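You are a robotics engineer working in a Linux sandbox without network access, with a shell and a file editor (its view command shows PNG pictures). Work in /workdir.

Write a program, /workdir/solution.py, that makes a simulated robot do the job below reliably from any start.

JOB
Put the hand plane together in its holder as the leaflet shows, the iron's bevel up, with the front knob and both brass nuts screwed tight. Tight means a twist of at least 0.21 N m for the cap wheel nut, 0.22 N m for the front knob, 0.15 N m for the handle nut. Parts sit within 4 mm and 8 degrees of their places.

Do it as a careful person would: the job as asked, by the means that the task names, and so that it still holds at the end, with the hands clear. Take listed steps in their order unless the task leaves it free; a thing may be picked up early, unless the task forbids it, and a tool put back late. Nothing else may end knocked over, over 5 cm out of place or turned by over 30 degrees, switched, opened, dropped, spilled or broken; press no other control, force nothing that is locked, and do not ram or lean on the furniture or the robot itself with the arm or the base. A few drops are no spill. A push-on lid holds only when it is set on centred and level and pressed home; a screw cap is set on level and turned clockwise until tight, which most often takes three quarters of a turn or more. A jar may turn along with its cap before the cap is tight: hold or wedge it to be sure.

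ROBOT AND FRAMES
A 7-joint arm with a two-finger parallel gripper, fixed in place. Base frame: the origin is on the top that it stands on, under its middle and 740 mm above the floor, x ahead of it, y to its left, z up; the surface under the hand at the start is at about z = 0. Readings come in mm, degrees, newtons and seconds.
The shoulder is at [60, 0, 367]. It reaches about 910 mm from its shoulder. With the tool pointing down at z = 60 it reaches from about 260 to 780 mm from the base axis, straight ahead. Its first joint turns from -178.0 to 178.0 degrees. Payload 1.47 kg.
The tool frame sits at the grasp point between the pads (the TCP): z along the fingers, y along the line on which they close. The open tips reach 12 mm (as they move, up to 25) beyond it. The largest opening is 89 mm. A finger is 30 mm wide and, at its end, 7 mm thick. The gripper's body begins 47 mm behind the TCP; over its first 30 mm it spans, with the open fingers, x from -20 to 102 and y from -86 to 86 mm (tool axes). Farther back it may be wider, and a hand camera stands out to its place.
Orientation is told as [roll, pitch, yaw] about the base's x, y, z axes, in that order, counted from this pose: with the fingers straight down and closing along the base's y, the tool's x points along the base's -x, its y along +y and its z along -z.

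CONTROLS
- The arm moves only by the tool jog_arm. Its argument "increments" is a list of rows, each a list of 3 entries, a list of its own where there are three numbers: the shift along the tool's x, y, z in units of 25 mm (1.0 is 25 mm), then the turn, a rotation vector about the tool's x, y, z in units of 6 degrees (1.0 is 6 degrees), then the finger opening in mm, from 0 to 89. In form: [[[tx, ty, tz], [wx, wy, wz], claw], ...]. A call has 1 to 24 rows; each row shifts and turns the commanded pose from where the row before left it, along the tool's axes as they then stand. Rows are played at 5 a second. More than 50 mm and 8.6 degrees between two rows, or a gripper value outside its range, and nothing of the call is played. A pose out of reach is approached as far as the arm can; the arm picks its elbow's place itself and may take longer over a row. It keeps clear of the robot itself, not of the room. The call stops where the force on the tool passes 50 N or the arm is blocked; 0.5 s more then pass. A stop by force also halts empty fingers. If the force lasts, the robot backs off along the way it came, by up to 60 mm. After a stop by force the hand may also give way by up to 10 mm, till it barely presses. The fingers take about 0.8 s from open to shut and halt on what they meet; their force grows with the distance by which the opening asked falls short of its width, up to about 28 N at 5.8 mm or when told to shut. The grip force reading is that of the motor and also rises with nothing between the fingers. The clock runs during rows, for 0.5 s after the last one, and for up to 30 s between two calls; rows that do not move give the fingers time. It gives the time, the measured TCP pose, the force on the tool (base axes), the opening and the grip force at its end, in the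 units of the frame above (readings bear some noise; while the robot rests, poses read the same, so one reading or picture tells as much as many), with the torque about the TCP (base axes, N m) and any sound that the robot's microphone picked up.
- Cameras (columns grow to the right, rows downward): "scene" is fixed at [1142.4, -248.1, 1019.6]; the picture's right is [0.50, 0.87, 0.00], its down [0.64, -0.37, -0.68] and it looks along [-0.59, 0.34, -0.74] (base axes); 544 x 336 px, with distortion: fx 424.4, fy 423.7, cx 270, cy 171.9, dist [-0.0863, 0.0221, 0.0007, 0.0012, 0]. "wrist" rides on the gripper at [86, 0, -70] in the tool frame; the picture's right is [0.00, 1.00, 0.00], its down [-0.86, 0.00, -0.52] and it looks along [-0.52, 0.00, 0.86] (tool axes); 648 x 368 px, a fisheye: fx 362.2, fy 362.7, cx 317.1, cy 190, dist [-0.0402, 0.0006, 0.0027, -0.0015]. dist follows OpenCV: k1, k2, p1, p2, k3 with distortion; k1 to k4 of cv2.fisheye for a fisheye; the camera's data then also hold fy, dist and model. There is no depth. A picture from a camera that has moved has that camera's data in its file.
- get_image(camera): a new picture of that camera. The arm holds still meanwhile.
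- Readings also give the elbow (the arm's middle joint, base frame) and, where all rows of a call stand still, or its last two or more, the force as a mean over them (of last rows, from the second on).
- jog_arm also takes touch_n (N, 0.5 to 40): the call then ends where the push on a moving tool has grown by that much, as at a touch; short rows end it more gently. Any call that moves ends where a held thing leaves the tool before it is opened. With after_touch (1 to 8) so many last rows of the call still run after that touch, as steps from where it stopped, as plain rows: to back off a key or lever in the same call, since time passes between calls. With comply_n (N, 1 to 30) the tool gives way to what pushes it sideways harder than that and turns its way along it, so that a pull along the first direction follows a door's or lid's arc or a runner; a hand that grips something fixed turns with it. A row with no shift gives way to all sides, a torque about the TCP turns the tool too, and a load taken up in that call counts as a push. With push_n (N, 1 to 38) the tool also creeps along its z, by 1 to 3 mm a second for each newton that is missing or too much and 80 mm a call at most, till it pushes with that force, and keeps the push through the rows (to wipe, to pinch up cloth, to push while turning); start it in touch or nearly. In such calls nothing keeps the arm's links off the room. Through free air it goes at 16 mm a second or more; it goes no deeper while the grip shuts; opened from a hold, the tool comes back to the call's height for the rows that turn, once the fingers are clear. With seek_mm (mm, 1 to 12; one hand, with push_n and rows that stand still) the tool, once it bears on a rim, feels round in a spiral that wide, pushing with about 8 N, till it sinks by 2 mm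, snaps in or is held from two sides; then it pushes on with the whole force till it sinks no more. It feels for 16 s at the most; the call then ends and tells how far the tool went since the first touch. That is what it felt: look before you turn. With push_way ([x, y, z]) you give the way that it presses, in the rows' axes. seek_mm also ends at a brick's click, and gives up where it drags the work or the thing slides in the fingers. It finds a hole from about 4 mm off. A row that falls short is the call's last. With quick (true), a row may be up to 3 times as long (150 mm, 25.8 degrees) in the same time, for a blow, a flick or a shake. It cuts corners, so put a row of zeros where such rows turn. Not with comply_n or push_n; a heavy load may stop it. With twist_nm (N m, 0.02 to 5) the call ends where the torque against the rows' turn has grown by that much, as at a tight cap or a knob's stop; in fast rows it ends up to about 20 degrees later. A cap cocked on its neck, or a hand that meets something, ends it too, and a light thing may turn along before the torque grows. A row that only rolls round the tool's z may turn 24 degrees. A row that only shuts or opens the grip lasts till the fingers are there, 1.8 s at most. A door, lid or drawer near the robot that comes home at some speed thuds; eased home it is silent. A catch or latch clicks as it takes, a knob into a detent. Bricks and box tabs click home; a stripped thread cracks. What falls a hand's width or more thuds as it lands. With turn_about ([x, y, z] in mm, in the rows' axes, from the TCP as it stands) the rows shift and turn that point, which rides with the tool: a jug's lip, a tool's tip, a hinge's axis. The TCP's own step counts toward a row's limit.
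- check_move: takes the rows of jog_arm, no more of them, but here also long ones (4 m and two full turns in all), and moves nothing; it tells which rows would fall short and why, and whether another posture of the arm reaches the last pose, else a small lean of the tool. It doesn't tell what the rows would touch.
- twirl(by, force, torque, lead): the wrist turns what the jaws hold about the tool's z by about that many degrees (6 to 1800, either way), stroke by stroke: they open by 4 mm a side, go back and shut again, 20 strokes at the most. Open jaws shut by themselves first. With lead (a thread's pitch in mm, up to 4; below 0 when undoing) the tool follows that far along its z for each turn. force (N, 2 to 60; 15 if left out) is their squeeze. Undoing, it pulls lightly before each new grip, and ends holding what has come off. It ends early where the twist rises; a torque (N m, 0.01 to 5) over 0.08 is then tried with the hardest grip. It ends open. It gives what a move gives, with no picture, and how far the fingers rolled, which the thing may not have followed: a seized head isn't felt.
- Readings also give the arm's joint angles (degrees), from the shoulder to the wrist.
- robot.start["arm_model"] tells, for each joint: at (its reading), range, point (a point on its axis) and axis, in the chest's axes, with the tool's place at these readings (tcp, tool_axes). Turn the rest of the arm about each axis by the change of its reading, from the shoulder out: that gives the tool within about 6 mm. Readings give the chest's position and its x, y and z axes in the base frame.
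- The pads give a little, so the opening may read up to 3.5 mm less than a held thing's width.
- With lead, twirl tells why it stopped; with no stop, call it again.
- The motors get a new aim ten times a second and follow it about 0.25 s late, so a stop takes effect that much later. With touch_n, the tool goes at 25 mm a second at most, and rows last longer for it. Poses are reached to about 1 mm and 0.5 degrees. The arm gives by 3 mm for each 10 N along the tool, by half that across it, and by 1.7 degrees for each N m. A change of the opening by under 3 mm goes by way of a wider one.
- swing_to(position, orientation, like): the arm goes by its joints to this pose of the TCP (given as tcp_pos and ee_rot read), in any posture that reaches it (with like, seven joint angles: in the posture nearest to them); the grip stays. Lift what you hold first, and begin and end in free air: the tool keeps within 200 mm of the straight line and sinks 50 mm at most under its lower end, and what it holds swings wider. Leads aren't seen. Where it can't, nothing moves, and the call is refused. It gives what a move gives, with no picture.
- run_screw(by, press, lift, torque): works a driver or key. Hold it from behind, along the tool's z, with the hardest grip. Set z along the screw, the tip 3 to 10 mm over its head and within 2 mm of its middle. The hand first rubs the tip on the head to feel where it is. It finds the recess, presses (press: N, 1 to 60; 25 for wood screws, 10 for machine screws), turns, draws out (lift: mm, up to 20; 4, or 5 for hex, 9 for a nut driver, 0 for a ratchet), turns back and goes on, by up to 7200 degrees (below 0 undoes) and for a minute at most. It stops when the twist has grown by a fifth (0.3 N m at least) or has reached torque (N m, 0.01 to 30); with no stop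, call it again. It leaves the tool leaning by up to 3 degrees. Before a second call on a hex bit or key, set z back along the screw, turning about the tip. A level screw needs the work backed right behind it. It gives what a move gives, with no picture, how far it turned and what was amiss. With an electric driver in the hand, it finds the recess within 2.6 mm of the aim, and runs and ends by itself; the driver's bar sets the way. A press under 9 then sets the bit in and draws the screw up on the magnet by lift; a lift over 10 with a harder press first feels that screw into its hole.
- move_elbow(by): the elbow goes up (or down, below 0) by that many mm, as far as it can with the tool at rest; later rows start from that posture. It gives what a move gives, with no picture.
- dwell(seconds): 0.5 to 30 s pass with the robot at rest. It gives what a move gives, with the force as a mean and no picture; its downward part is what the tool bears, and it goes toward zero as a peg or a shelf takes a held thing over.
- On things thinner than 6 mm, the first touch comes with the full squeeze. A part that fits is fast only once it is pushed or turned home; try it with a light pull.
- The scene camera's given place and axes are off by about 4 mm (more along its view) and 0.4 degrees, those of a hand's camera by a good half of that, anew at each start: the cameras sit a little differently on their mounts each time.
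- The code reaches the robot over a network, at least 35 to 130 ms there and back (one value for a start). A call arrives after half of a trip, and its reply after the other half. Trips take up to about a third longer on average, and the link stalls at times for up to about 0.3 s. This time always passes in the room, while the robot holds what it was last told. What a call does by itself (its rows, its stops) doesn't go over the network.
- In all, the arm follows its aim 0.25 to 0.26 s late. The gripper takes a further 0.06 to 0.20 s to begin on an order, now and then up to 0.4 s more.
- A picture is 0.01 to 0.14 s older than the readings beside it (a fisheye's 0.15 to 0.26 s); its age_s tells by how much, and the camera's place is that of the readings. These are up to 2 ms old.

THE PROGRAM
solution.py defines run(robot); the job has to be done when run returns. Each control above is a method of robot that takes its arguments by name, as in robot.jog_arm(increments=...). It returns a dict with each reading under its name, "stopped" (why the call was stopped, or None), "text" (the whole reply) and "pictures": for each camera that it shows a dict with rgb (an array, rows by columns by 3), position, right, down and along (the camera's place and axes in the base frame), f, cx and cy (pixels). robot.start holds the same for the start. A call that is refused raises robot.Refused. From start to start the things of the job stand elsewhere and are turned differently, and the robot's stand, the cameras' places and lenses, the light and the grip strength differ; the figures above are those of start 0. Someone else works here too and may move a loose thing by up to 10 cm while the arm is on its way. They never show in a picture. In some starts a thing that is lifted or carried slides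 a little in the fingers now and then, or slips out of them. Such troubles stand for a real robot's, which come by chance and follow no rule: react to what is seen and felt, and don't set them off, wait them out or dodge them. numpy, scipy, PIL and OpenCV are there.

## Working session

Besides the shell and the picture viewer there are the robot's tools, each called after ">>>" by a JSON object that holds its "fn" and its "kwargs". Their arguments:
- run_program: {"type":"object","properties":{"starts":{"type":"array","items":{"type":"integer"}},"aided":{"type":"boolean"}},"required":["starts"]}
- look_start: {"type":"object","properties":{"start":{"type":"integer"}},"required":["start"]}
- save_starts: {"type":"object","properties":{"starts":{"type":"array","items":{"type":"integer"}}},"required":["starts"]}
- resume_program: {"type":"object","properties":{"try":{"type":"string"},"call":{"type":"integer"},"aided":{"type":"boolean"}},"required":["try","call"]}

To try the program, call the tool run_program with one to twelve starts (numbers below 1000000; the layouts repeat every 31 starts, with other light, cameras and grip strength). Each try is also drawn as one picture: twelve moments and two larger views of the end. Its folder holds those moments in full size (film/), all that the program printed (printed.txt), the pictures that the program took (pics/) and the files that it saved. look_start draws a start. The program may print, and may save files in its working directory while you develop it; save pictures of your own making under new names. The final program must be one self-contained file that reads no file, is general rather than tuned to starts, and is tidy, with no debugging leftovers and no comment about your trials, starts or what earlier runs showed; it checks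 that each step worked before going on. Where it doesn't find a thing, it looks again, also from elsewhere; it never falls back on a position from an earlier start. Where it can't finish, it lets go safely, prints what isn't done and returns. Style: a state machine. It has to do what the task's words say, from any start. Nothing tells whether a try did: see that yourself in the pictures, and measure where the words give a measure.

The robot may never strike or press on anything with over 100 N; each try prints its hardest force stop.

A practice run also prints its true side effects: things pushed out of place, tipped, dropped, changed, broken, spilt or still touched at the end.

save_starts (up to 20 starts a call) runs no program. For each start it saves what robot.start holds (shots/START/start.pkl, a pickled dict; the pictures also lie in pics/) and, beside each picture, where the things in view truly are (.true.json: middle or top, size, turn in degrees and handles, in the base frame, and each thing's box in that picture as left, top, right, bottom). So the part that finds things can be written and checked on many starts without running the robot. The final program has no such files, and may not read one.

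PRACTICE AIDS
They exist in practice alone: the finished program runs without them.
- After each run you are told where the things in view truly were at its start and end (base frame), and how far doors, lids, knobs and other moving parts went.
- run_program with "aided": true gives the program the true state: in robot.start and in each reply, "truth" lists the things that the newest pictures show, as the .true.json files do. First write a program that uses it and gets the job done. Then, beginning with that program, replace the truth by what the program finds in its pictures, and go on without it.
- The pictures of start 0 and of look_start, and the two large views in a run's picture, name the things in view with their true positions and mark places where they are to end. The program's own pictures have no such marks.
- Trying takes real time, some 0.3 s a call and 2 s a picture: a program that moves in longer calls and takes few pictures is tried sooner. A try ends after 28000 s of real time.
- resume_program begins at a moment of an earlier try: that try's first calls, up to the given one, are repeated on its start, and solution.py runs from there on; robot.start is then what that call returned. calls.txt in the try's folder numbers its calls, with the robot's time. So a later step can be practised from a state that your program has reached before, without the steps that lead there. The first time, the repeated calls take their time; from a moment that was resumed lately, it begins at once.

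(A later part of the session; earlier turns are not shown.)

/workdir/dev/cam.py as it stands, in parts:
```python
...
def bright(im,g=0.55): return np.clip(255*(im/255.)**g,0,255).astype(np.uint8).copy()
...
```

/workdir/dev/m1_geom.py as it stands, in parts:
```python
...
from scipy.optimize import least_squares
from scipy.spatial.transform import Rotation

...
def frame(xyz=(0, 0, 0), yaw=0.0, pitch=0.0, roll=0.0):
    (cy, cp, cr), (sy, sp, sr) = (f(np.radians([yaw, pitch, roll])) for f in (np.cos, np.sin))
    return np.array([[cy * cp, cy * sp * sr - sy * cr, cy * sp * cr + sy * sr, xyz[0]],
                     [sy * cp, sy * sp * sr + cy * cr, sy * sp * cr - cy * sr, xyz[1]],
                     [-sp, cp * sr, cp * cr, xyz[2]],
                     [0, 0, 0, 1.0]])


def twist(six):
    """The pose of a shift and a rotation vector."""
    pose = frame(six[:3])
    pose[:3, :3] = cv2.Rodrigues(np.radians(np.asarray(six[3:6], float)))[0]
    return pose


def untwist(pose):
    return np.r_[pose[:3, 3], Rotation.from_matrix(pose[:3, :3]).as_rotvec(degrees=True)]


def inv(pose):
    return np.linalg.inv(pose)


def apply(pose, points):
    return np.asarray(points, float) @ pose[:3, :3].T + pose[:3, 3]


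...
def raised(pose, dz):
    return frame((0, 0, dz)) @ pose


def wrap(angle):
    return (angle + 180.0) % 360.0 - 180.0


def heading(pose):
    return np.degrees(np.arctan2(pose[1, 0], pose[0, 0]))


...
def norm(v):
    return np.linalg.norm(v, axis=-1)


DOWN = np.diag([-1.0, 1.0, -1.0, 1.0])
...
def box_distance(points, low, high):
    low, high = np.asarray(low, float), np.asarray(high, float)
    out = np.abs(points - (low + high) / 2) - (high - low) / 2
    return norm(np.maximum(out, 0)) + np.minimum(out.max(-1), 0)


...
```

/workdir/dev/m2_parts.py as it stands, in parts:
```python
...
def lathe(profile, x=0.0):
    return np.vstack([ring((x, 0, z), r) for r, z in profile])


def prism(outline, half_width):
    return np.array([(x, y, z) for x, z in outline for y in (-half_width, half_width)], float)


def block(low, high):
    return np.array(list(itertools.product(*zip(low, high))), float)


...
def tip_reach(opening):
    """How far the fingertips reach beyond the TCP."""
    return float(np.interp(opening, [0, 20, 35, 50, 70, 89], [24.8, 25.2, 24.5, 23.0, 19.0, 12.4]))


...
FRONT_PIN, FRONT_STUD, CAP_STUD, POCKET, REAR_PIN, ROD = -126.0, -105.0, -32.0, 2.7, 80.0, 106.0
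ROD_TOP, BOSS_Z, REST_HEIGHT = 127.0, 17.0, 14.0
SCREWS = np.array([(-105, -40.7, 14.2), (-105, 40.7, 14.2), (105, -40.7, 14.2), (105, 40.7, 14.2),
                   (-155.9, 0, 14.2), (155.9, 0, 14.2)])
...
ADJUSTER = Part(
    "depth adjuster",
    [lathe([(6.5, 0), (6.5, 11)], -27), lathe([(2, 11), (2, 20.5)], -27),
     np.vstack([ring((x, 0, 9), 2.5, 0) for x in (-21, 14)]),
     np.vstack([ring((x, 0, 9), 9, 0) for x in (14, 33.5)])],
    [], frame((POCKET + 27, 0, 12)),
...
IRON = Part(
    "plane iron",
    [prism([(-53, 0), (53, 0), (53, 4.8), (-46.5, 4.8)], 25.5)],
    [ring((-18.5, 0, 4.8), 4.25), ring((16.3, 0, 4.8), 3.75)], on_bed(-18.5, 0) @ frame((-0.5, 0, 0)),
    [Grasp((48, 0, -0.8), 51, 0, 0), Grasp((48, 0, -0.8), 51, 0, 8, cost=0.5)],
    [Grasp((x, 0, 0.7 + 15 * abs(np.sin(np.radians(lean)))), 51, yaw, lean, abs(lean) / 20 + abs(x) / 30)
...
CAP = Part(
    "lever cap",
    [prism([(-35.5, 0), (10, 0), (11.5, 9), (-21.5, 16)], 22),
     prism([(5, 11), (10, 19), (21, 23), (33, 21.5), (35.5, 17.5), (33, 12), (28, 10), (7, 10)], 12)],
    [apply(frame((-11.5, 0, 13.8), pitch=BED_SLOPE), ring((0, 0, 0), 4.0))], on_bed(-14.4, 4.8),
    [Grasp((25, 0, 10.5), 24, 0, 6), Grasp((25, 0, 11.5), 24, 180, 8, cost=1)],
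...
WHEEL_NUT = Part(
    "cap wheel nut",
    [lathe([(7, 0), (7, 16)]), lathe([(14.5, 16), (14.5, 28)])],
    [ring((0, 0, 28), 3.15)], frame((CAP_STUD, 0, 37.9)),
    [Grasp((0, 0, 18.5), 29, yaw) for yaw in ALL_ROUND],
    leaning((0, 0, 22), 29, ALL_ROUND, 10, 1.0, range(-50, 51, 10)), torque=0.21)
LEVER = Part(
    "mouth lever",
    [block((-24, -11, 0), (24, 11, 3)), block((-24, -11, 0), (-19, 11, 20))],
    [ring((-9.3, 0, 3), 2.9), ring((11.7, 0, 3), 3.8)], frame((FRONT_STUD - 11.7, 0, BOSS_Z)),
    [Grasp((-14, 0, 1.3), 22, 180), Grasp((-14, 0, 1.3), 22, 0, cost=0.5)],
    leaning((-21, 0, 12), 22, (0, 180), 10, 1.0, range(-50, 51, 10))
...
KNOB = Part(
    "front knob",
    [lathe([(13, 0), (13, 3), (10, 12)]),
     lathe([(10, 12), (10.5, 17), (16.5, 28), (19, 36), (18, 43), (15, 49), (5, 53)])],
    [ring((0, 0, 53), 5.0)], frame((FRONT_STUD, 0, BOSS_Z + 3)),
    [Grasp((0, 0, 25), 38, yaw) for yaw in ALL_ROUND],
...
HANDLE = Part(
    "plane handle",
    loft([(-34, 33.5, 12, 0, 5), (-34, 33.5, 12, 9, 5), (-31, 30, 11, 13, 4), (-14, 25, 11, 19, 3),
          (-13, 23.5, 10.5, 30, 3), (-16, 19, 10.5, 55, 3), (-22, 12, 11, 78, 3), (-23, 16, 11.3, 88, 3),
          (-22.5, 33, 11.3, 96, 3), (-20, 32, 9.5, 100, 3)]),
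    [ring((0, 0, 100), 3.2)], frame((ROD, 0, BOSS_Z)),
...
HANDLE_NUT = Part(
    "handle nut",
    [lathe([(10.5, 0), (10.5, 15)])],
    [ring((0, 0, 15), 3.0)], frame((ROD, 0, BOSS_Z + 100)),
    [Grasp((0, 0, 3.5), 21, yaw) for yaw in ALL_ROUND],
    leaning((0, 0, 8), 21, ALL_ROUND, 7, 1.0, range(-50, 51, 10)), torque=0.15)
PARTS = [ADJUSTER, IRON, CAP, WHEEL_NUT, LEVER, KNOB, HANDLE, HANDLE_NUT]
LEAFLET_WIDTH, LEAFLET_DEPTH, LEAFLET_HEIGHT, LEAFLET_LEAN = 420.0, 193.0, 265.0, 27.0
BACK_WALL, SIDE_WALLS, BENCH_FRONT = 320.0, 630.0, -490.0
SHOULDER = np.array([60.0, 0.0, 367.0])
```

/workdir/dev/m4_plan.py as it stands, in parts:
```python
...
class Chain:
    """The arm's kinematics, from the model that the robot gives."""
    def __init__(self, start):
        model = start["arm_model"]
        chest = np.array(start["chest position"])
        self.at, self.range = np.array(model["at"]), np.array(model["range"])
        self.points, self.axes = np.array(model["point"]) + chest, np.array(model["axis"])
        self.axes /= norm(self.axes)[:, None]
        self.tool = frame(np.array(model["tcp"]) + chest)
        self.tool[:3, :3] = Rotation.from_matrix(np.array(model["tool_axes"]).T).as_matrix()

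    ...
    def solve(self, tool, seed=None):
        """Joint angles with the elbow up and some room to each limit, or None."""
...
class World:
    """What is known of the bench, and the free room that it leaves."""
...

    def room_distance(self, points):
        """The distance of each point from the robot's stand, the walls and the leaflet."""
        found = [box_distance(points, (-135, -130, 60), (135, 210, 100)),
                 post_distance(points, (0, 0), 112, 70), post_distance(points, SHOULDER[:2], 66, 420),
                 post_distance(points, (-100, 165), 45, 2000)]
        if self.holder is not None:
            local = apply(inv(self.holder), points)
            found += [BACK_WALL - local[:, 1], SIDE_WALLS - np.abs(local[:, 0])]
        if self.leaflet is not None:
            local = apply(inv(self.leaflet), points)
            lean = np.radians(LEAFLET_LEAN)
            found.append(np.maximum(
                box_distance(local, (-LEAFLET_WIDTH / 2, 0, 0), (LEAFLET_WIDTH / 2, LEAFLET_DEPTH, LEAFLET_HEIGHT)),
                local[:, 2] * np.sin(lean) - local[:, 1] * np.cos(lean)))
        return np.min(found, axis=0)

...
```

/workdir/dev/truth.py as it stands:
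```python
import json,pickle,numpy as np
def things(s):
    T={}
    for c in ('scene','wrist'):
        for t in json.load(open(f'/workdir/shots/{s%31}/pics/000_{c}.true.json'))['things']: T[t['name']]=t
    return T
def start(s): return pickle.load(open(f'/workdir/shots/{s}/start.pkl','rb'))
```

```bash
cd /workdir
cd dev; cat > m3_vision.py <<'EOF'
# ---------------------------------------------------------------- seeing

NOMINAL_MOUNT = np.array([[0, -0.8558, -0.5173, 85.7], [1, 0, 0, 0], [0, -0.5173, 0.8558, -70.3], [0, 0, 0, 1]])


class View:
    """One picture with its camera. Tints are log colour ratios relative to the bench mat."""

    def __init__(self, picture, tool=None, mount=None, opening=None):
        self.lens, self.tool, self.opening = picture, tool, opening
        self.rgb = picture["rgb"].astype(np.float32)
        self.size = np.array(self.rgb.shape[1::-1])
        if tool is None:
            self.pose = frame(picture["position"])
            self.pose[:3, :3] = np.array([picture["right"], picture["down"], picture["along"]]).T
        else:
            self.pose = tool @ mount
        log = np.log(cv2.GaussianBlur(self.rgb, (0, 0), 0.7) + 8)
        tint = np.dstack([log[..., 0] - log[..., 1], log[..., 2] - log[..., 1], log[..., 1]])
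        teal = (tint[..., 0] < -0.12) & (tint[..., 1] > tint[..., 0]) & (tint[..., 2] > 3.7)
        self.tint = tint - (np.median(tint[teal], axis=0) if teal.sum() > 500 else np.float32([-0.4, 0, 4.8]))
        self.solid = np.clip(np.maximum(self.tint[..., 0] / 0.36, -self.tint[..., 1] / 0.5), 0, 1)

    def project(self, points, pose=None):
        local = apply(inv(self.pose if pose is None else pose), points)
        k, z = self.lens["dist"], local[..., 2]
        if self.lens["model"] == "fisheye":
            radius = np.maximum(norm(local[..., :2]), 1e-9)
            angle = np.minimum(np.arctan2(radius, z), 1.45)
            flat = local[..., :2] * (angle * np.polyval([*k[3::-1], 1], angle ** 2) / radius)[..., None]
        else:
            flat = local[..., :2] / np.maximum(z, 1.0)[..., None]
            flat = flat * np.polyval([k[1], k[0], 1], np.minimum(norm(flat), 1.2) ** 2)[..., None]
        return flat * (self.lens["f"], self.lens["fy"]) + (self.lens["cx"], self.lens["cy"])

    def onto(self, pixels, z):
        """Where the rays through these pixels meet the level z."""
        flat = (np.asarray(pixels, float) - (self.lens["cx"], self.lens["cy"])) / (self.lens["f"], self.lens["fy"])
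        seen, k = np.maximum(norm(flat), 1e-9), self.lens["dist"]
        fisheye = self.lens["model"] == "fisheye"
        true = seen
        for _ in range(6):
            true = seen / np.polyval([*k[3::-1], 1] if fisheye else [k[1], k[0], 1], true ** 2)
        flat = flat * ((np.tan(true) if fisheye else true) / seen)[..., None]
        rays = np.concatenate([flat, np.ones_like(flat[..., :1])], -1) @ self.pose[:3, :3].T
        return self.pose[:3, 3] + rays * ((z - self.pose[2, 3]) / np.minimum(rays[..., 2], -1e-3))[..., None]

    def inside(self, pixels, margin=2):
        return np.all((pixels > margin) & (pixels < self.size - 1 - margin), axis=-1)

    def hull(self, points):
        """The indices of the points that make up a convex piece's outline, or None if it is behind."""
        local = apply(inv(self.pose), points)
        if local[:, 2].max() < 5:
            return None
        flat = local[:, :2] / np.maximum(local[:, 2:], 5)
        return cv2.convexHull((flat * 400).astype(np.float32), returnPoints=False).ravel()

    def mask(self, pieces, pose=np.eye(4), grow=0):
        """The pixels that convex pieces cover."""
        out = np.zeros(self.rgb.shape[:2], np.uint8)
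        for piece in pieces:
            points = apply(pose, piece)
            order = self.hull(points)
            if order is not None:
                rim = np.linspace(points[order], points[np.roll(order, -1)], 1 if len(order) > 10 else 12,
                                  endpoint=False, axis=1).reshape(-1, 3)
                cv2.fillPoly(out, [np.round(self.project(rim) * 8).astype(np.int32)], 1, shift=3)
        return cv2.dilate(out, np.ones((2 * grow + 1,) * 2, np.uint8)) if grow else out

    def fingers(self):
        if self.tool is None:
            return np.zeros(self.rgb.shape[:2], np.uint8)
        tip, side = tip_reach(self.opening), self.opening / 2
        finger = [block((-15, side, tip - 20), (15, side + 7, tip)),
                  block((-16, side, tip - 70), (16, side + 15, tip - 14))]
        return self.mask(finger + [piece * (1, -1, 1) for piece in finger], self.tool, grow=2)


def sample(image, pixels):
    flat = np.asarray(pixels, np.float32).reshape(-1, pixels.shape[-2], 2)
    out = cv2.remap(image, flat[..., 0], flat[..., 1], cv2.INTER_LINEAR, borderMode=cv2.BORDER_REPLICATE)
    return out.reshape(pixels.shape[:-1] + image.shape[2:])


def match_plan(views, z, patches, around, reach, yaws, cell=4.0):
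    """The level pose near `around` at which rectangles show what they should, and its score."""
    steps = np.arange(-reach - 250, reach + 251, cell)
    grid = np.dstack([*np.meshgrid(steps + around[0], steps + around[1]), np.full((len(steps),) * 2, z)])
    sums, count = {"mat": 0.0, "solid": 0.0, "dark": 0.0, "wood": 0.0}, 1e-3
    for view in views:
        pixels = view.project(grid)
        seen = view.inside(pixels) & (sample(view.fingers(), pixels) == 0)
        solid, tint = sample(view.solid, pixels), sample(view.tint, pixels)
        for name, value in (("mat", solid < 0.5), ("solid", solid >= 0.5), ("dark", tint[..., 2] < -0.35),
                            ("wood", (tint[..., 0] > 0.45) & (tint[..., 2] > -0.3))):
            sums[name] = sums[name] + value * seen
        count = count + seen
    half = int(250 / cell)
    local = np.dstack(np.meshgrid(*[np.arange(-half, half + 1) * cell] * 2))
    best = (-1.0, None)
    for yaw in yaws:
        turned, total = local @ frame(yaw=yaw)[:2, :2], 0.0
        for name, rectangles in patches:
            kernel = np.any([np.all((turned >= low) & (turned <= high), -1) for low, high in rectangles], 0)
            total = total + cv2.matchTemplate(np.float32(sums[name] / count), np.float32(kernel / kernel.sum()),
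                                              cv2.TM_CCORR) / len(patches)
        row, column = np.unravel_index(total.argmax(), total.shape)
        if total[row, column] > best[0]:
            best = (total[row, column], frame((*grid[row + half, column + half, :2], 0), yaw))
    return best[1], best[0]


HOLDER_PLAN = [("dark", [((-138, -20), (138, 20))]),
               ("wood", [((-160, 36), (160, 52)), ((-160, -52), (160, -36))]),
               ("wood", [((149, -50), (163, 50)), ((-163, -50), (-149, 50))]),
               ("mat", [((-170, 60), (170, 70)), ((-170, -70), (170, -60))]),
               ("mat", [((172, -55), (184, 55)), ((-184, -55), (-172, 55))])]
LEAFLET_PLAN = [("solid", [((-208, 2), (208, 14))]), ("mat", [((-208, -14), (208, -2))]),
                ("solid", [((-208, 2), (-185, 10)), ((185, 2), (208, 10))]),
                ("mat", [((-240, -6), (-214, 8)), ((214, -6), (240, 8))])]
BOARD = [block((-166, -54, 0), (166, 54, 6))] + [block((x - 10, -30, 6), (x + 10, 30, 14)) for x in (-156, 156)]
PLANE = [block((-146, -32, 6), (146, 32, 21)),
         prism([(-92, 20), (-55, 41), (-25, 44), (2, 37), (31, 20)], 32), lathe([(3, 17), (3, ROD_TOP)], ROD)]
STAND = [block((-135, -130, 66), (135, 210, 100)), lathe([(112, 0), (112, 66)]),
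         lathe([(66, 100), (66, 420)], SHOULDER[0])]
LEAFLET = [np.array([(x, y, z) for x in (-LEAFLET_WIDTH / 2, LEAFLET_WIDTH / 2)
                     for y, z in ((0, 0), (LEAFLET_DEPTH, 0), (135, LEAFLET_HEIGHT))])]


def outline(view, pieces, marks, pose, hidden, spacing=3.0):
    """Points on a thing's visible outline and marks: (in its frame, outward normals, on the outline?)."""
    points, ahead, outer, owner, rims = [], [], [], [], []
    for index, piece in enumerate(list(pieces) + list(marks)):
        world = apply(pose, piece)
        order = view.hull(world)
        if order is None:
            continue
        loop = piece[np.r_[order, order[0]]]
        pixels = view.project(apply(pose, loop))
        along = np.r_[0, np.cumsum(norm(np.diff(pixels, axis=0)))]
        at = np.arange(0.3, along[-1], spacing if index < len(pieces) else 1.5)
        here, there = (np.stack([np.interp(at + d, along, c, period=along[-1]) for c in loop.T], -1) for d in (-0.2, 0.2))
        points.append((here + there) / 2)
        ahead.append(there)
        outer.append(np.full(len(at), index < len(pieces)))
        owner.append(np.full(len(at), index))
    if not points:
        return np.zeros((0, 3)), np.zeros((0, 2)), np.zeros(0, bool)
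    points, ahead, outer = np.vstack(points), np.vstack(ahead), np.concatenate(outer)
    pixels = view.project(apply(pose, points))
    tangent = view.project(apply(pose, ahead)) - pixels
    normals = tangent[:, ::-1] * (1, -1) / np.maximum(norm(tangent), 1e-9)[:, None]
    keep = view.inside(pixels, 4) & (sample(hidden, pixels) == 0)
    keep &= ~outer | (sample(view.mask(pieces, pose).astype(np.float32), pixels + 2.0 * normals) < 0.3)
    if (~outer).any():
        eye = apply(inv(pose), view.pose[:3, 3]) - points[~outer]
        path = points[~outer][:, None] + (eye / norm(eye)[:, None])[:, None] * np.arange(2, 40, 1.5)[:, None]
        for piece in pieces:
            planes = ConvexHull(piece).equations
            keep[~outer] &= (path @ planes[:, :3].T + planes[:, 3]).max(-1).min(-1) > -0.3
    return points[keep], normals[keep], outer[keep]


def edge_profiles(view, pixels, normals, outer, reach, on_mat):
    """How much each step along each normal looks like the thing's edge."""
    steps = np.arange(-reach - 0.5, reach + 0.6, 0.5)
    line = pixels[:, None] + steps[:, None] * normals[:, None]
    sideways = normals[:, None, ::-1] * (1, -1)
    colour = sum(sample(view.rgb, line + d * sideways) for d in (-1, 0, 1)) / 3
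    change = colour[:, 2:] - colour[:, :-2]
    strength = norm(change - 0.6 * change.mean(-1, keepdims=True)) / (colour[:, 1:-1].mean(-1).mean(-1)[:, None] + 30)
    if on_mat:
        drop = (sample(view.solid, line - 2 * normals[:, None]) - sample(view.solid, line + 2 * normals[:, None]))
        strength[outer] *= np.clip(drop[outer, 1:-1] * 1.5, 0.05, 1)
    return steps[1:-1], strength


def fit_edges(views, pieces, marks, pose, spread, reaches=(6, 3, 2), on_mat=True, carried=False, hidden=None,
              prior=None):
    """Refines a pose on the edges in the views. Returns it with the share of edges that agree.

    `spread` is the expected error of the prior pose along and about its own axes. A carried
    thing's pose is in the tool's frame.
    """
    spread, prior = np.asarray(spread, float), pose if prior is None else prior
    free = spread > 0
    hidden = hidden or [view.fingers() for view in views]
    share = 0.0

    def posed(x):
        six = np.zeros(6)
        six[free] = x
        return prior @ twist(six)

    for reach in reaches:
        found = []
        for view, covered in zip(views, hidden):
            base = view.tool if carried else np.eye(4)
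            points, normals, outer = outline(view, pieces, marks, base @ pose, covered)
            if len(points) < 8:
                continue
            pixels = view.project(apply(base @ pose, points))
            steps, strength = edge_profiles(view, pixels, normals, outer, reach, on_mat)
            peak = (strength * np.exp(-0.5 * (steps / reach) ** 2)).argmax(1).clip(1, len(steps) - 2)
            a, b, c = (strength[np.arange(len(peak)), peak + d] for d in (-1, 0, 1))
            offset = steps[peak] + 0.25 * np.clip((c - a) / np.maximum(2 * b - a - c, 1e-6), -2, 2)
            weight = np.clip(b / 0.05, 0, 1) * (b >= 0.95 * np.maximum(a, c))
            found.append((view, base, points, normals, pixels + offset[:, None] * normals, weight))
        if not found:
            return pose, 0.0

        def misfit(x):
            return np.concatenate([((v.project(apply(base @ posed(x), p)) - seen) * n).sum(1)
                                   for v, base, p, n, seen, _ in found])

        weights = np.concatenate([f[-1] for f in found])
        x = untwist(inv(prior) @ pose)[free]
        for scale in (reach / 2, reach / 3, reach / 4, reach / 4):
            error = misfit(x)
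            jacobian = np.stack([(misfit(x + 0.01 * e) - error) / 0.01 for e in np.eye(len(x))], 1)
            w = weights ** 2 / (1 + (error / scale) ** 2) ** 2 / 4
            pull = 1 / spread[free] ** 2
            x = x - np.linalg.solve(jacobian.T @ (w[:, None] * jacobian) + np.diag(pull),
                                    jacobian.T @ (w * error) + pull * x)
        pose = posed(x)
        share = float(np.mean((np.abs(misfit(x)) < 1.0) & (weights > 0.4)))
    return pose, share


ON_BENCH = (20, 20, 0, 0, 0, 30)
TINTS = {ADJUSTER: (0.5, -0.35), IRON: (0.45, -0.03), CAP: (1.5, -0.05), WHEEL_NUT: (0.5, -0.5),
         LEVER: (0.5, -0.45), KNOB: (1.15, -0.35), HANDLE: (1.15, -0.35), HANDLE_NUT: (0.5, -0.5)}


def covered(view, world):
    """The pixels that show the hand, the fixed things, or what lies beyond the bench."""
    out = view.fingers() | view.mask(STAND, grow=3) | view.mask(BOARD + PLANE, world.plane, grow=3)
    if world.leaflet is not None:
        out |= view.mask(LEAFLET, world.leaflet, grow=5)
    for part in world.fitted:
        out |= view.mask(part.pieces, world.plane @ part.seat, grow=3)
    coarse = np.dstack(np.meshgrid(*[np.arange(2, n, 4) for n in view.size]))
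    local = apply(inv(world.holder), view.onto(coarse, 0))
    off = (np.abs(local[..., 0]) > SIDE_WALLS - 20) | (local[..., 1] > BACK_WALL - 15) | (local[..., 1] < BENCH_FRONT + 15)
    return out | cv2.resize(off.astype(np.uint8), tuple(view.size), interpolation=cv2.INTER_NEAREST)


def blobs(view, hidden):
    """Patches that are not mat: (mask, middle pixel, area in square mm, tint)."""
    solid = cv2.morphologyEx(np.uint8(view.solid > 0.5), cv2.MORPH_CLOSE, np.ones((3, 3), np.uint8)) & (1 - hidden)
    count, labels, stats, middles = cv2.connectedComponentsWithStats(solid)
    out = []
    for i in range(1, count):
        scale = norm(view.onto(middles[i], 10) - view.pose[:3, 3]) / view.lens["f"]
        if stats[i, 4] >= 25 and 90 < stats[i, 4] * scale ** 2 < 14000:
            mask = labels == i
            out.append((mask, middles[i], stats[i, 4] * scale ** 2, np.median(view.tint[mask], axis=0)[:2]))
    return out


def overlap(view, part, pose, blob, hidden):
    """How well a part at a pose explains a blob, and where the middle of its visible share lies."""
    model = view.mask(part.pieces, pose) & (1 - hidden)
    moments = cv2.moments(model, True)
    if moments["m00"] < 5:
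        return 0.0, None
    both = np.count_nonzero(model[blob])
    return (both / (moments["m00"] + np.count_nonzero(blob) - both),
            np.array([moments["m10"], moments["m01"]]) / moments["m00"])


def sightings(view, world, parts):
    """Each way in which a blob may be one of the parts: (score, part, pose), the best first."""
    hidden, out = covered(view, world), []
    for (blob, middle, area, tint), part in itertools.product(blobs(view, hidden), parts):
        off_tint = norm((tint - TINTS[part]) / (1 + 0.8 * TINTS[part][0], 1))
        faces = np.prod(part.high - part.low) / (part.high - part.low)
        if off_tint > 0.42 or not 0.2 * faces.min() < area < 1.6 * faces.max():
            continue
        z = world.height_of(part, view.onto(middle, 10))
        centre, tries = view.onto(middle, z + part.middle[2]), []
        for yaw in [0] if part.round else range(0, 360, 15):
            pose = frame((*centre[:2], z), yaw) @ frame(-part.middle * (1, 1, 0))
            seen = overlap(view, part, pose, blob, hidden)[1]
            if seen is not None:
                pose[:3, 3] += centre - view.onto(seen, z + part.middle[2])
                tries.append((overlap(view, part, pose, blob, hidden)[0], pose))
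        tries.sort(key=lambda t: -t[0])
        if not tries or tries[0][0] < 0.45:
            continue
        others = [t for t in tries if abs(wrap(heading(t[1]) - heading(tries[0][1]))) > 100]
        for _, pose in tries[:1] + others[:1]:
            pose, share = fit_edges([view], part.pieces, part.marks, pose, bench_spread(part), hidden=[hidden])
            whole = view.mask(part.pieces, pose)
            visible = np.count_nonzero(whole & (1 - hidden)) / max(np.count_nonzero(whole), 1)
            visible *= np.mean(view.inside(view.project(apply(pose, part.cloud)), 0))
            score = (0.6 * overlap(view, part, pose, blob, hidden)[0] + 0.4 * share) * min(1.0, 0.3 + 0.8 * visible)
            out.append((score - 0.6 * max(off_tint - 0.15, 0), part, pose))
    return sorted(out, key=lambda s: -s[0])


def bench_spread(part):
    return ON_BENCH[:5] + (0,) if part.round else ON_BENCH


def find_screw(view, point, reach):
    """The pixel of the holder's screw near a point, or None."""
    steps = np.arange(-reach - 7, reach + 7.01, 0.2)
    grid = point + np.dstack([*np.meshgrid(steps, steps), np.zeros((len(steps),) * 2)])
    pixels = view.project(grid)
    if not view.inside(pixels[::10, ::10], -8).all() or sample(view.fingers(), pixels).mean() > 0.02:
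        return None
    colour = sample(view.rgb, pixels) + 4
    radius = norm(np.dstack(np.meshgrid(*[np.arange(-28, 29) * 0.2] * 2)))
    head, rim = radius < 3.0, (radius > 3.9) & (radius < 5.5)
    grey = colour[..., 2] / colour[..., 0]
    response = cv2.filter2D(grey, -1, np.float32(head / head.sum() - rim / rim.sum()))[35:-35, 35:-35]
    if response.max() < 0.1:
        return None
    row, column = np.unravel_index(response.argmax(), response.shape)
    centre = grid[row + 35, column + 35]
    warmth = colour[..., 0] - colour[..., 2] * np.median(1 / grey[norm(grid - centre) < 2.0])
    for _ in range(3):
        radius = norm(grid - centre)
        around = warmth[(radius > 4.6) & (radius < 6)]
        weight = np.clip(1.2 - 1.4 * warmth / max(np.median(around), 1), 0, 1) * (radius < 5)
        if weight.sum() < 1:
            return None
        centre = np.tensordot(weight, grid, 2) / weight.sum()
    clean = np.percentile(around, 5) > 0.6 * np.median(around) and 18 < weight.sum() * 0.04 < 48
    return view.project(centre) if clean else None


def calibrate(views, holder, mount, reach):
    """Fits the holder's place and the camera's seat on the hand to the screws in the views."""
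    seen = [(view, screw, find_screw(view, apply(holder, screw), reach)) for view in views for screw in SCREWS]
    seen = [s for s in seen if s[2] is not None]
    if len(seen) < 4:
        return holder, mount, 0

    def unpack(x):
        return holder @ frame((x[0], x[1], 0), x[2]), NOMINAL_MOUNT @ twist(x[3:])

    def misfit(x):
        place, seat = unpack(x)
        errors = [view.project(apply(place, screw), view.tool @ seat) - pixel for view, screw, pixel in seen]
        return np.r_[np.concatenate(errors) / 0.3, x[3:] / (2, 2, 3, 0.25, 0.25, 0.25)]

    fit = least_squares(misfit, np.r_[0, 0, 0, untwist(inv(NOMINAL_MOUNT) @ mount)], loss="soft_l1", f_scale=1.5)
    holder, mount = unpack(fit.x)
    for view in views:
        view.pose = view.tool @ mount
    return holder, mount, int(np.sum(norm(fit.fun[:-6].reshape(-1, 2)) < 3))


EOF
sed -i 's/^from scipy.spatial.transform import Rotation/from scipy.spatial import ConvexHull\n&/' m1_geom.py
python3 - <<'EOF'
s=open('/workdir/dev/m4_plan.py').read()
s=s.replace('''    def room_distance(self''','''    def height_of(self, part, point):
        """The height of what a part near this point lies on."""
        resting = part is IRON and (self.rest is None or norm((point - self.rest[:3, 3])[:2]) < 45)
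        return REST_HEIGHT if resting else 0.0

    def room_distance(self''')
s=s.replace('''        if self.holder is not None:
            local = apply(inv(self.holder), points)
            found += [box_distance(local, (-166''','''        if self.plane is not None:
            local = apply(inv(self.plane), points)
            found += [box_distance(local, (-166''')
open('/workdir/dev/m4_plan.py','w').write(s)
EOF
cat > lib.py <<'EOF'
import time,sys,pickle,glob
exec(''.join(open('/workdir/dev/'+f).read() for f in ('m1_geom.py','m2_parts.py','m3_vision.py','m4_plan.py')))
from truth import *
from cam import save,sheet,bright
np.set_printoptions(suppress=True,precision=2,linewidth=200)
BODY={12:(500,300,0),13:(530,-35,-45),16:(500,400,0),18:(450,350,0)}
def world_of(s):
    T=things(s); w=World(Chain(start(s%31)))
    if 'plane body' in T: b=T['plane body']; w.holder=w.plane=frame((*b['centre'][:2],0),b['yaw'])
    else: w.holder=w.plane=frame((*BODY[s%31][:2],0),BODY[s%31][2])
    l=T.get('leaflet'); w.leaflet=(frame((*l['centre'][:2],0),l['yaw']) if l else w.holder@frame((0,200,0)))@frame((0,-96.5,0))
    for p in PARTS: t=T[p.name]; w.loose[p]=frame((*t['centre'][:2],14 if p is IRON else 0),t['yaw'])
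    w.rest=raised(w.loose[IRON],-14)
    return w
def draw(view,items,crop=None,zoom=3,g=.7):
    im=bright(view.rgb,g); im=cv2.resize(im,None,fx=zoom,fy=zoom,interpolation=cv2.INTER_CUBIC); allp=[]
    for pieces,marks,pose,col in items:
        p,n,o=outline(view,pieces,marks,pose,view.fingers())
        if len(p)==0: continue
        px=(view.project(apply(pose,p))+.5)*zoom-.5; allp.append(px)
        for q in px: cv2.circle(im,tuple(np.round(q).astype(int)),1,col,-1)
    if crop and allp:
        c=np.vstack(allp); c=((c.min(0)+c.max(0))/2).astype(int); im=np.pad(im,((crop,crop),(crop,crop),(0,0)))[c[1]+crop//2:c[1]+crop//2+crop,c[0]+crop//2:c[0]+crop//2+crop]
    return im
EOF
sed -i '1,/^    return w/d' t_plan.py; sed -i '1i from lib import *' t_plan.py
cat > t3.py <<'EOF'
from lib import *
for s in range(31):
    d=start(s); w=world_of(s); t0=time.time()
    sc=View(d['pictures']['scene']); wr=View(d['pictures']['wrist'],frame(d['tcp_pos'],*d['ee_rot'][::-1])@DOWN,NOMINAL_MOUNT,89)
    o=[]
    for v in (sc,wr):
        H,q=match_plan([v],12,HOLDER_PLAN,(450,50),420,range(0,180,3))
        e=inv(w.holder)@H; o.append('%.2f (%d,%d,%d)'%(q,*e[:2,3],wrap(2*heading(e))/2))
    L,q=match_plan([sc,wr],0,LEAFLET_PLAN,apply(w.holder,(-30,110,0)),160,heading(w.holder)+np.arange(-14,15,2))
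    e=inv(w.leaflet)@L; o.append('leaf %.2f (%d,%d,%d)'%(q,*e[:2,3],heading(e)))
    w.leaflet=L; t1=time.time()
    S=sightings(wr,w,PARTS); r=[]
    for p in PARTS:
        k=[x for x in S if x[1] is p]
        if k:
            e=inv(w.loose[p])@k[0][2]; bad=norm(e[:2,3])>6 or (not p.round and abs(heading(e))>8)
            r.append('%s %.2f%s'%(p.name.split()[-1][:3]+p.name[0],k[0][0],'!(%d,%d)'%(norm(e[:2,3]),0 if p.round else heading(e)) if bad else ''))
    print(s,*o,'%.0fs %.0fs'%(t1-t0,time.time()-t1),', '.join(r),flush=True)
EOF
python3 t3.py
```

```text
0 0.60 (-6,-10,3) 0.50 (2,2,0) leaf 0.94 (-11,-8,1) 1s 1s adjd 0.42!(434,112), irop 0.30!(461,-17), nutc 0.76, levm 0.93, hanp 0.46!(11,178)
1 0.60 (-416,-62,-54) 0.67 (0,-2,-3) leaf 0.97 (1,1,0) 1s 1s adjd 0.80, irop 0.90, capl 0.88, nutc 0.35!(231,0), levm 0.42!(24,-56), knof 0.80, hanp 0.41!(511,108), nuth 0.60
2 0.64 (0,-10,0) 0.69 (0,-2,0) leaf 0.96 (-7,-1,1) 1s 1s adjd 0.76, irop 0.68!(6,-179), nutc 0.82, levm 0.65!(68,-73), knof 0.71, hanp 0.59, nuth 0.64
3 0.69 (4,-12,0) 0.72 (4,4,-3) leaf 0.93 (8,0,0) 1s 1s adjd 0.79, irop 0.58!(7,-178), capl 0.86!(6,1), nutc 0.85, levm 0.78, knof 0.90, nuth 0.47
4 0.71 (6,-8,3) 0.67 (-2,-4,0) leaf 0.97 (0,-3,0) 1s 1s adjd 0.81, irop 0.23!(612,48), nutc 0.90, levm 0.90, knof 0.88, hanp 0.88, nuth 0.66
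5 0.62 (-14,-8,0) 0.57 (-6,0,0) leaf 0.96 (-3,-2,0) 1s 1s adjd 0.75, irop 0.78, capl 0.84, knof 0.28!(436,0), hanp 0.30!(531,-16)
6 0.62 (-2,-10,3) 0.54 (-2,2,0) leaf 0.96 (-13,-2,0) 1s 1s adjd 0.70, irop 0.35!(412,154), capl 0.23!(417,-17), nutc 0.83, levm 0.59, hanp 0.61
7 0.64 (0,-9,0) 0.59 (2,4,-3) leaf 0.97 (-3,-1,0) 1s 1s adjd 0.40!(423,-40), irop 0.33!(483,143), capl 0.49!(14,0), nutc 0.60!(336,0), levm 0.84, knof 0.87, hanp 0.88, nuth 0.69
8 0.68 (-2,-6,0) 0.52 (2,-2,0) leaf 0.94 (-7,0,0) 1s 1s adjd 0.81, irop 0.21!(714,-153), capl 0.47!(474,-170), nutc 0.26!(90,0), levm 0.84, knof 0.89, hanp 0.86, nuth 0.73
9 0.64 (-12,-2,0) 0.57 (0,-2,0) leaf 0.96 (-12,-15,4) 1s 1s adjd 0.69, irop 0.57!(9,0), capl 0.77, nutc 0.60!(193,0), levm 0.79, knof 0.87, hanp 0.85, nuth 0.78
10 0.65 (6,2,0) 0.73 (-2,-2,0) leaf 0.91 (3,10,0) 1s 2s adjd 0.77, irop 0.23!(306,-83), capl 0.77, nutc 0.84, levm 0.51!(391,-23), knof 0.86, hanp 0.33!(328,79), nuth 0.82
11 0.67 (8,-6,3) 0.70 (0,2,0) leaf 0.93 (5,-3,0) 1s 1s adjd 0.66, irop 0.35!(501,160), capl 0.30!(496,22), nutc 0.81, levm 0.84, knof 0.81, hanp 0.53!(44,144)
12 0.60 (-472,112,-63) 0.63 (0,0,0) leaf 0.87 (1,3,-1) 1s 1s adjd 0.60, irop 0.90, capl 0.85, nutc 0.59, levm 0.75, knof 0.29!(433,0), hanp 0.37!(583,-89), nuth 0.41!(282,0)
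13 0.68 (-62,3,0) 0.59 (-43,-10,0) leaf 0.88 (-55,0,6) 1s 1s adjd 0.40!(12,-3), irop 0.67!(239,93), nutc 0.82!(8,0), levm 0.86, knof 0.90, hanp 0.82!(12,0), nuth 0.74!(6,0)
14 0.70 (-6,4,0) 0.52 (2,-4,0) leaf 0.95 (-88,28,-2) 2s 1s adjd 0.21!(429,155), irop 0.43!(553,26), nutc 0.81, levm 0.39!(165,-137), knof 0.89, hanp 0.75
15 0.72 (0,0,0) 0.72 (-4,0,0) leaf 0.86 (0,1,-1) 1s 1s adjd 0.52!(155,97), irop 0.88, capl 0.90, nutc 0.81, levm 0.51, knof 0.83, hanp 0.45!(516,50), nuth 0.32!(48,0)
16 0.63 (-32,-4,0) 0.50 (40,-108,78) leaf 0.96 (-140,8,2) 1s 1s adjd 0.44!(898,129), irop 0.49!(271,-63), nutc 0.94, levm 0.91, knof 0.91, hanp 0.85, nuth 0.81
17 0.60 (-8,-4,0) 0.71 (-4,-8,0) leaf 0.98 (8,0,-6) 1s 1s adjd 0.69, irop 0.98, capl 0.71, nutc 0.78, levm 0.84!(7,0), knof 0.84, hanp 0.87, nuth 0.64
18 0.68 (66,-6,0) 0.52 (46,-14,0) leaf 0.94 (116,-11,-8) 1s 1s adjd 0.67, irop 0.46!(403,87), nutc 0.87, levm 0.56!(202,166), knof 0.43!(169,0), hanp 0.59!(6,-2), nuth 0.63!(326,0)
19 0.73 (2,-4,0) 0.70 (2,0,0) leaf 0.97 (-2,0,0) 1s 1s adjd 0.61!(204,-160), irop 0.94, capl 0.89, nutc 0.28!(128,0), levm 0.39!(235,70), knof 0.28!(485,0), hanp 0.53!(475,-25)
20 0.75 (-7,7,0) 0.71 (-4,-1,0) leaf 0.95 (-8,10,0) 1s 1s irop 0.28!(325,39), capl 0.76!(6,1), nutc 0.85, levm 0.60!(369,-53), knof 0.87, nuth 0.59!(447,0)
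21 0.69 (-4,4,0) 0.50 (-12,0,0) leaf 0.93 (72,4,-6) 1s 1s adjd 0.69, irop 0.83!(6,0), capl 0.84!(7,0), levm 0.47!(338,45), knof 0.36!(535,0), hanp 0.39!(525,-52), nuth 0.49!(166,0)
22 0.57 (-4,2,3) 0.54 (4,2,0) leaf 0.94 (-11,7,-1) 2s 1s adjd 0.62!(623,134), irop 0.12!(582,-155), nutc 0.82, levm 0.82, knof 0.89, hanp 0.18!(406,-114), nuth 0.63
23 0.66 (9,7,0) 0.71 (4,1,3) leaf 0.93 (3,12,0) 2s 1s adjd 0.70, irop 0.86!(7,0), capl 0.43!(622,72), nutc 0.88, levm 0.92, knof 0.74, hanp 0.79, nuth 0.42!(313,0)
24 0.65 (-2,6,0) 0.49 (66,-106,63) leaf 0.91 (40,0,-6) 1s 1s irop 0.43!(267,58), capl 0.45!(495,-171), nutc 0.31!(289,0), knof 0.89, hanp 0.76, nuth 0.73
25 0.73 (4,-2,0) 0.50 (4,-2,0) leaf 0.99 (-28,12,0) 1s 1s adjd 0.37!(209,-77), irop 0.29!(409,-179), nutc 0.80, levm 0.92, knof 0.30!(153,0), hanp 0.43!(6,20)
26 0.72 (-12,2,0) 0.62 (-1,2,-3) leaf 0.93 (-3,3,0) 1s 1s adjd 0.53!(607,15), irop 0.29!(440,-7), capl 0.43!(360,128), nutc 0.38!(317,0), levm 0.45!(209,-54), knof 0.90, hanp 0.83!(7,1), nuth 0.74
27 0.60 (-412,-62,-42) 0.66 (0,2,0) leaf 0.94 (-2,-4,1) 1s 1s irop 0.29!(679,18), capl 0.57!(9,0), nutc 0.33!(59,0), levm 0.80, knof 0.35!(395,0), hanp 0.84, nuth 0.69
28 0.60 (-420,-52,0) 0.75 (-4,0,0) leaf 0.88 (9,9,0) 1s 1s adjd 0.80, irop 0.87, capl 0.34!(10,0), nutc 0.80, levm 0.75, knof 0.82, hanp 0.39!(604,-16), nuth 0.46
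29 0.67 (0,-8,0) 0.72 (0,-2,0) leaf 0.92 (49,-24,0) 1s 2s adjd 0.77, irop 0.27!(423,89), capl 0.83, nutc 0.86, levm 0.91, knof 0.88, hanp 0.85, nuth 0.74
30 0.66 (2,-6,0) 0.55 (-2,-2,0) leaf 0.98 (-4,0,-1) 2s 1s adjd 0.76, irop 0.35!(457,-169), capl 0.27!(348,13), nutc 0.36!(232,0), levm 0.82, knof 0.86, hanp 0.82, nuth 0.63
```

```bash
cd /workdir; ls; wc -l dev/*.py
```

```text
dev
pics
runs
shots
solution.py
start0
   49 dev/ba.py
   65 dev/base0.py
   46 dev/cam.py
   19 dev/e1.py
   37 dev/e2.py
   14 dev/e3.py
   18 dev/e4.py
   24 dev/lib.py
  107 dev/m1_geom.py
  156 dev/m2_parts.py
  356 dev/m3_vision.py
  216 dev/m4_plan.py
    8 dev/t2.py
   18 dev/t3.py
   14 dev/t_plan.py
    7 dev/truth.py
 1154 total
```

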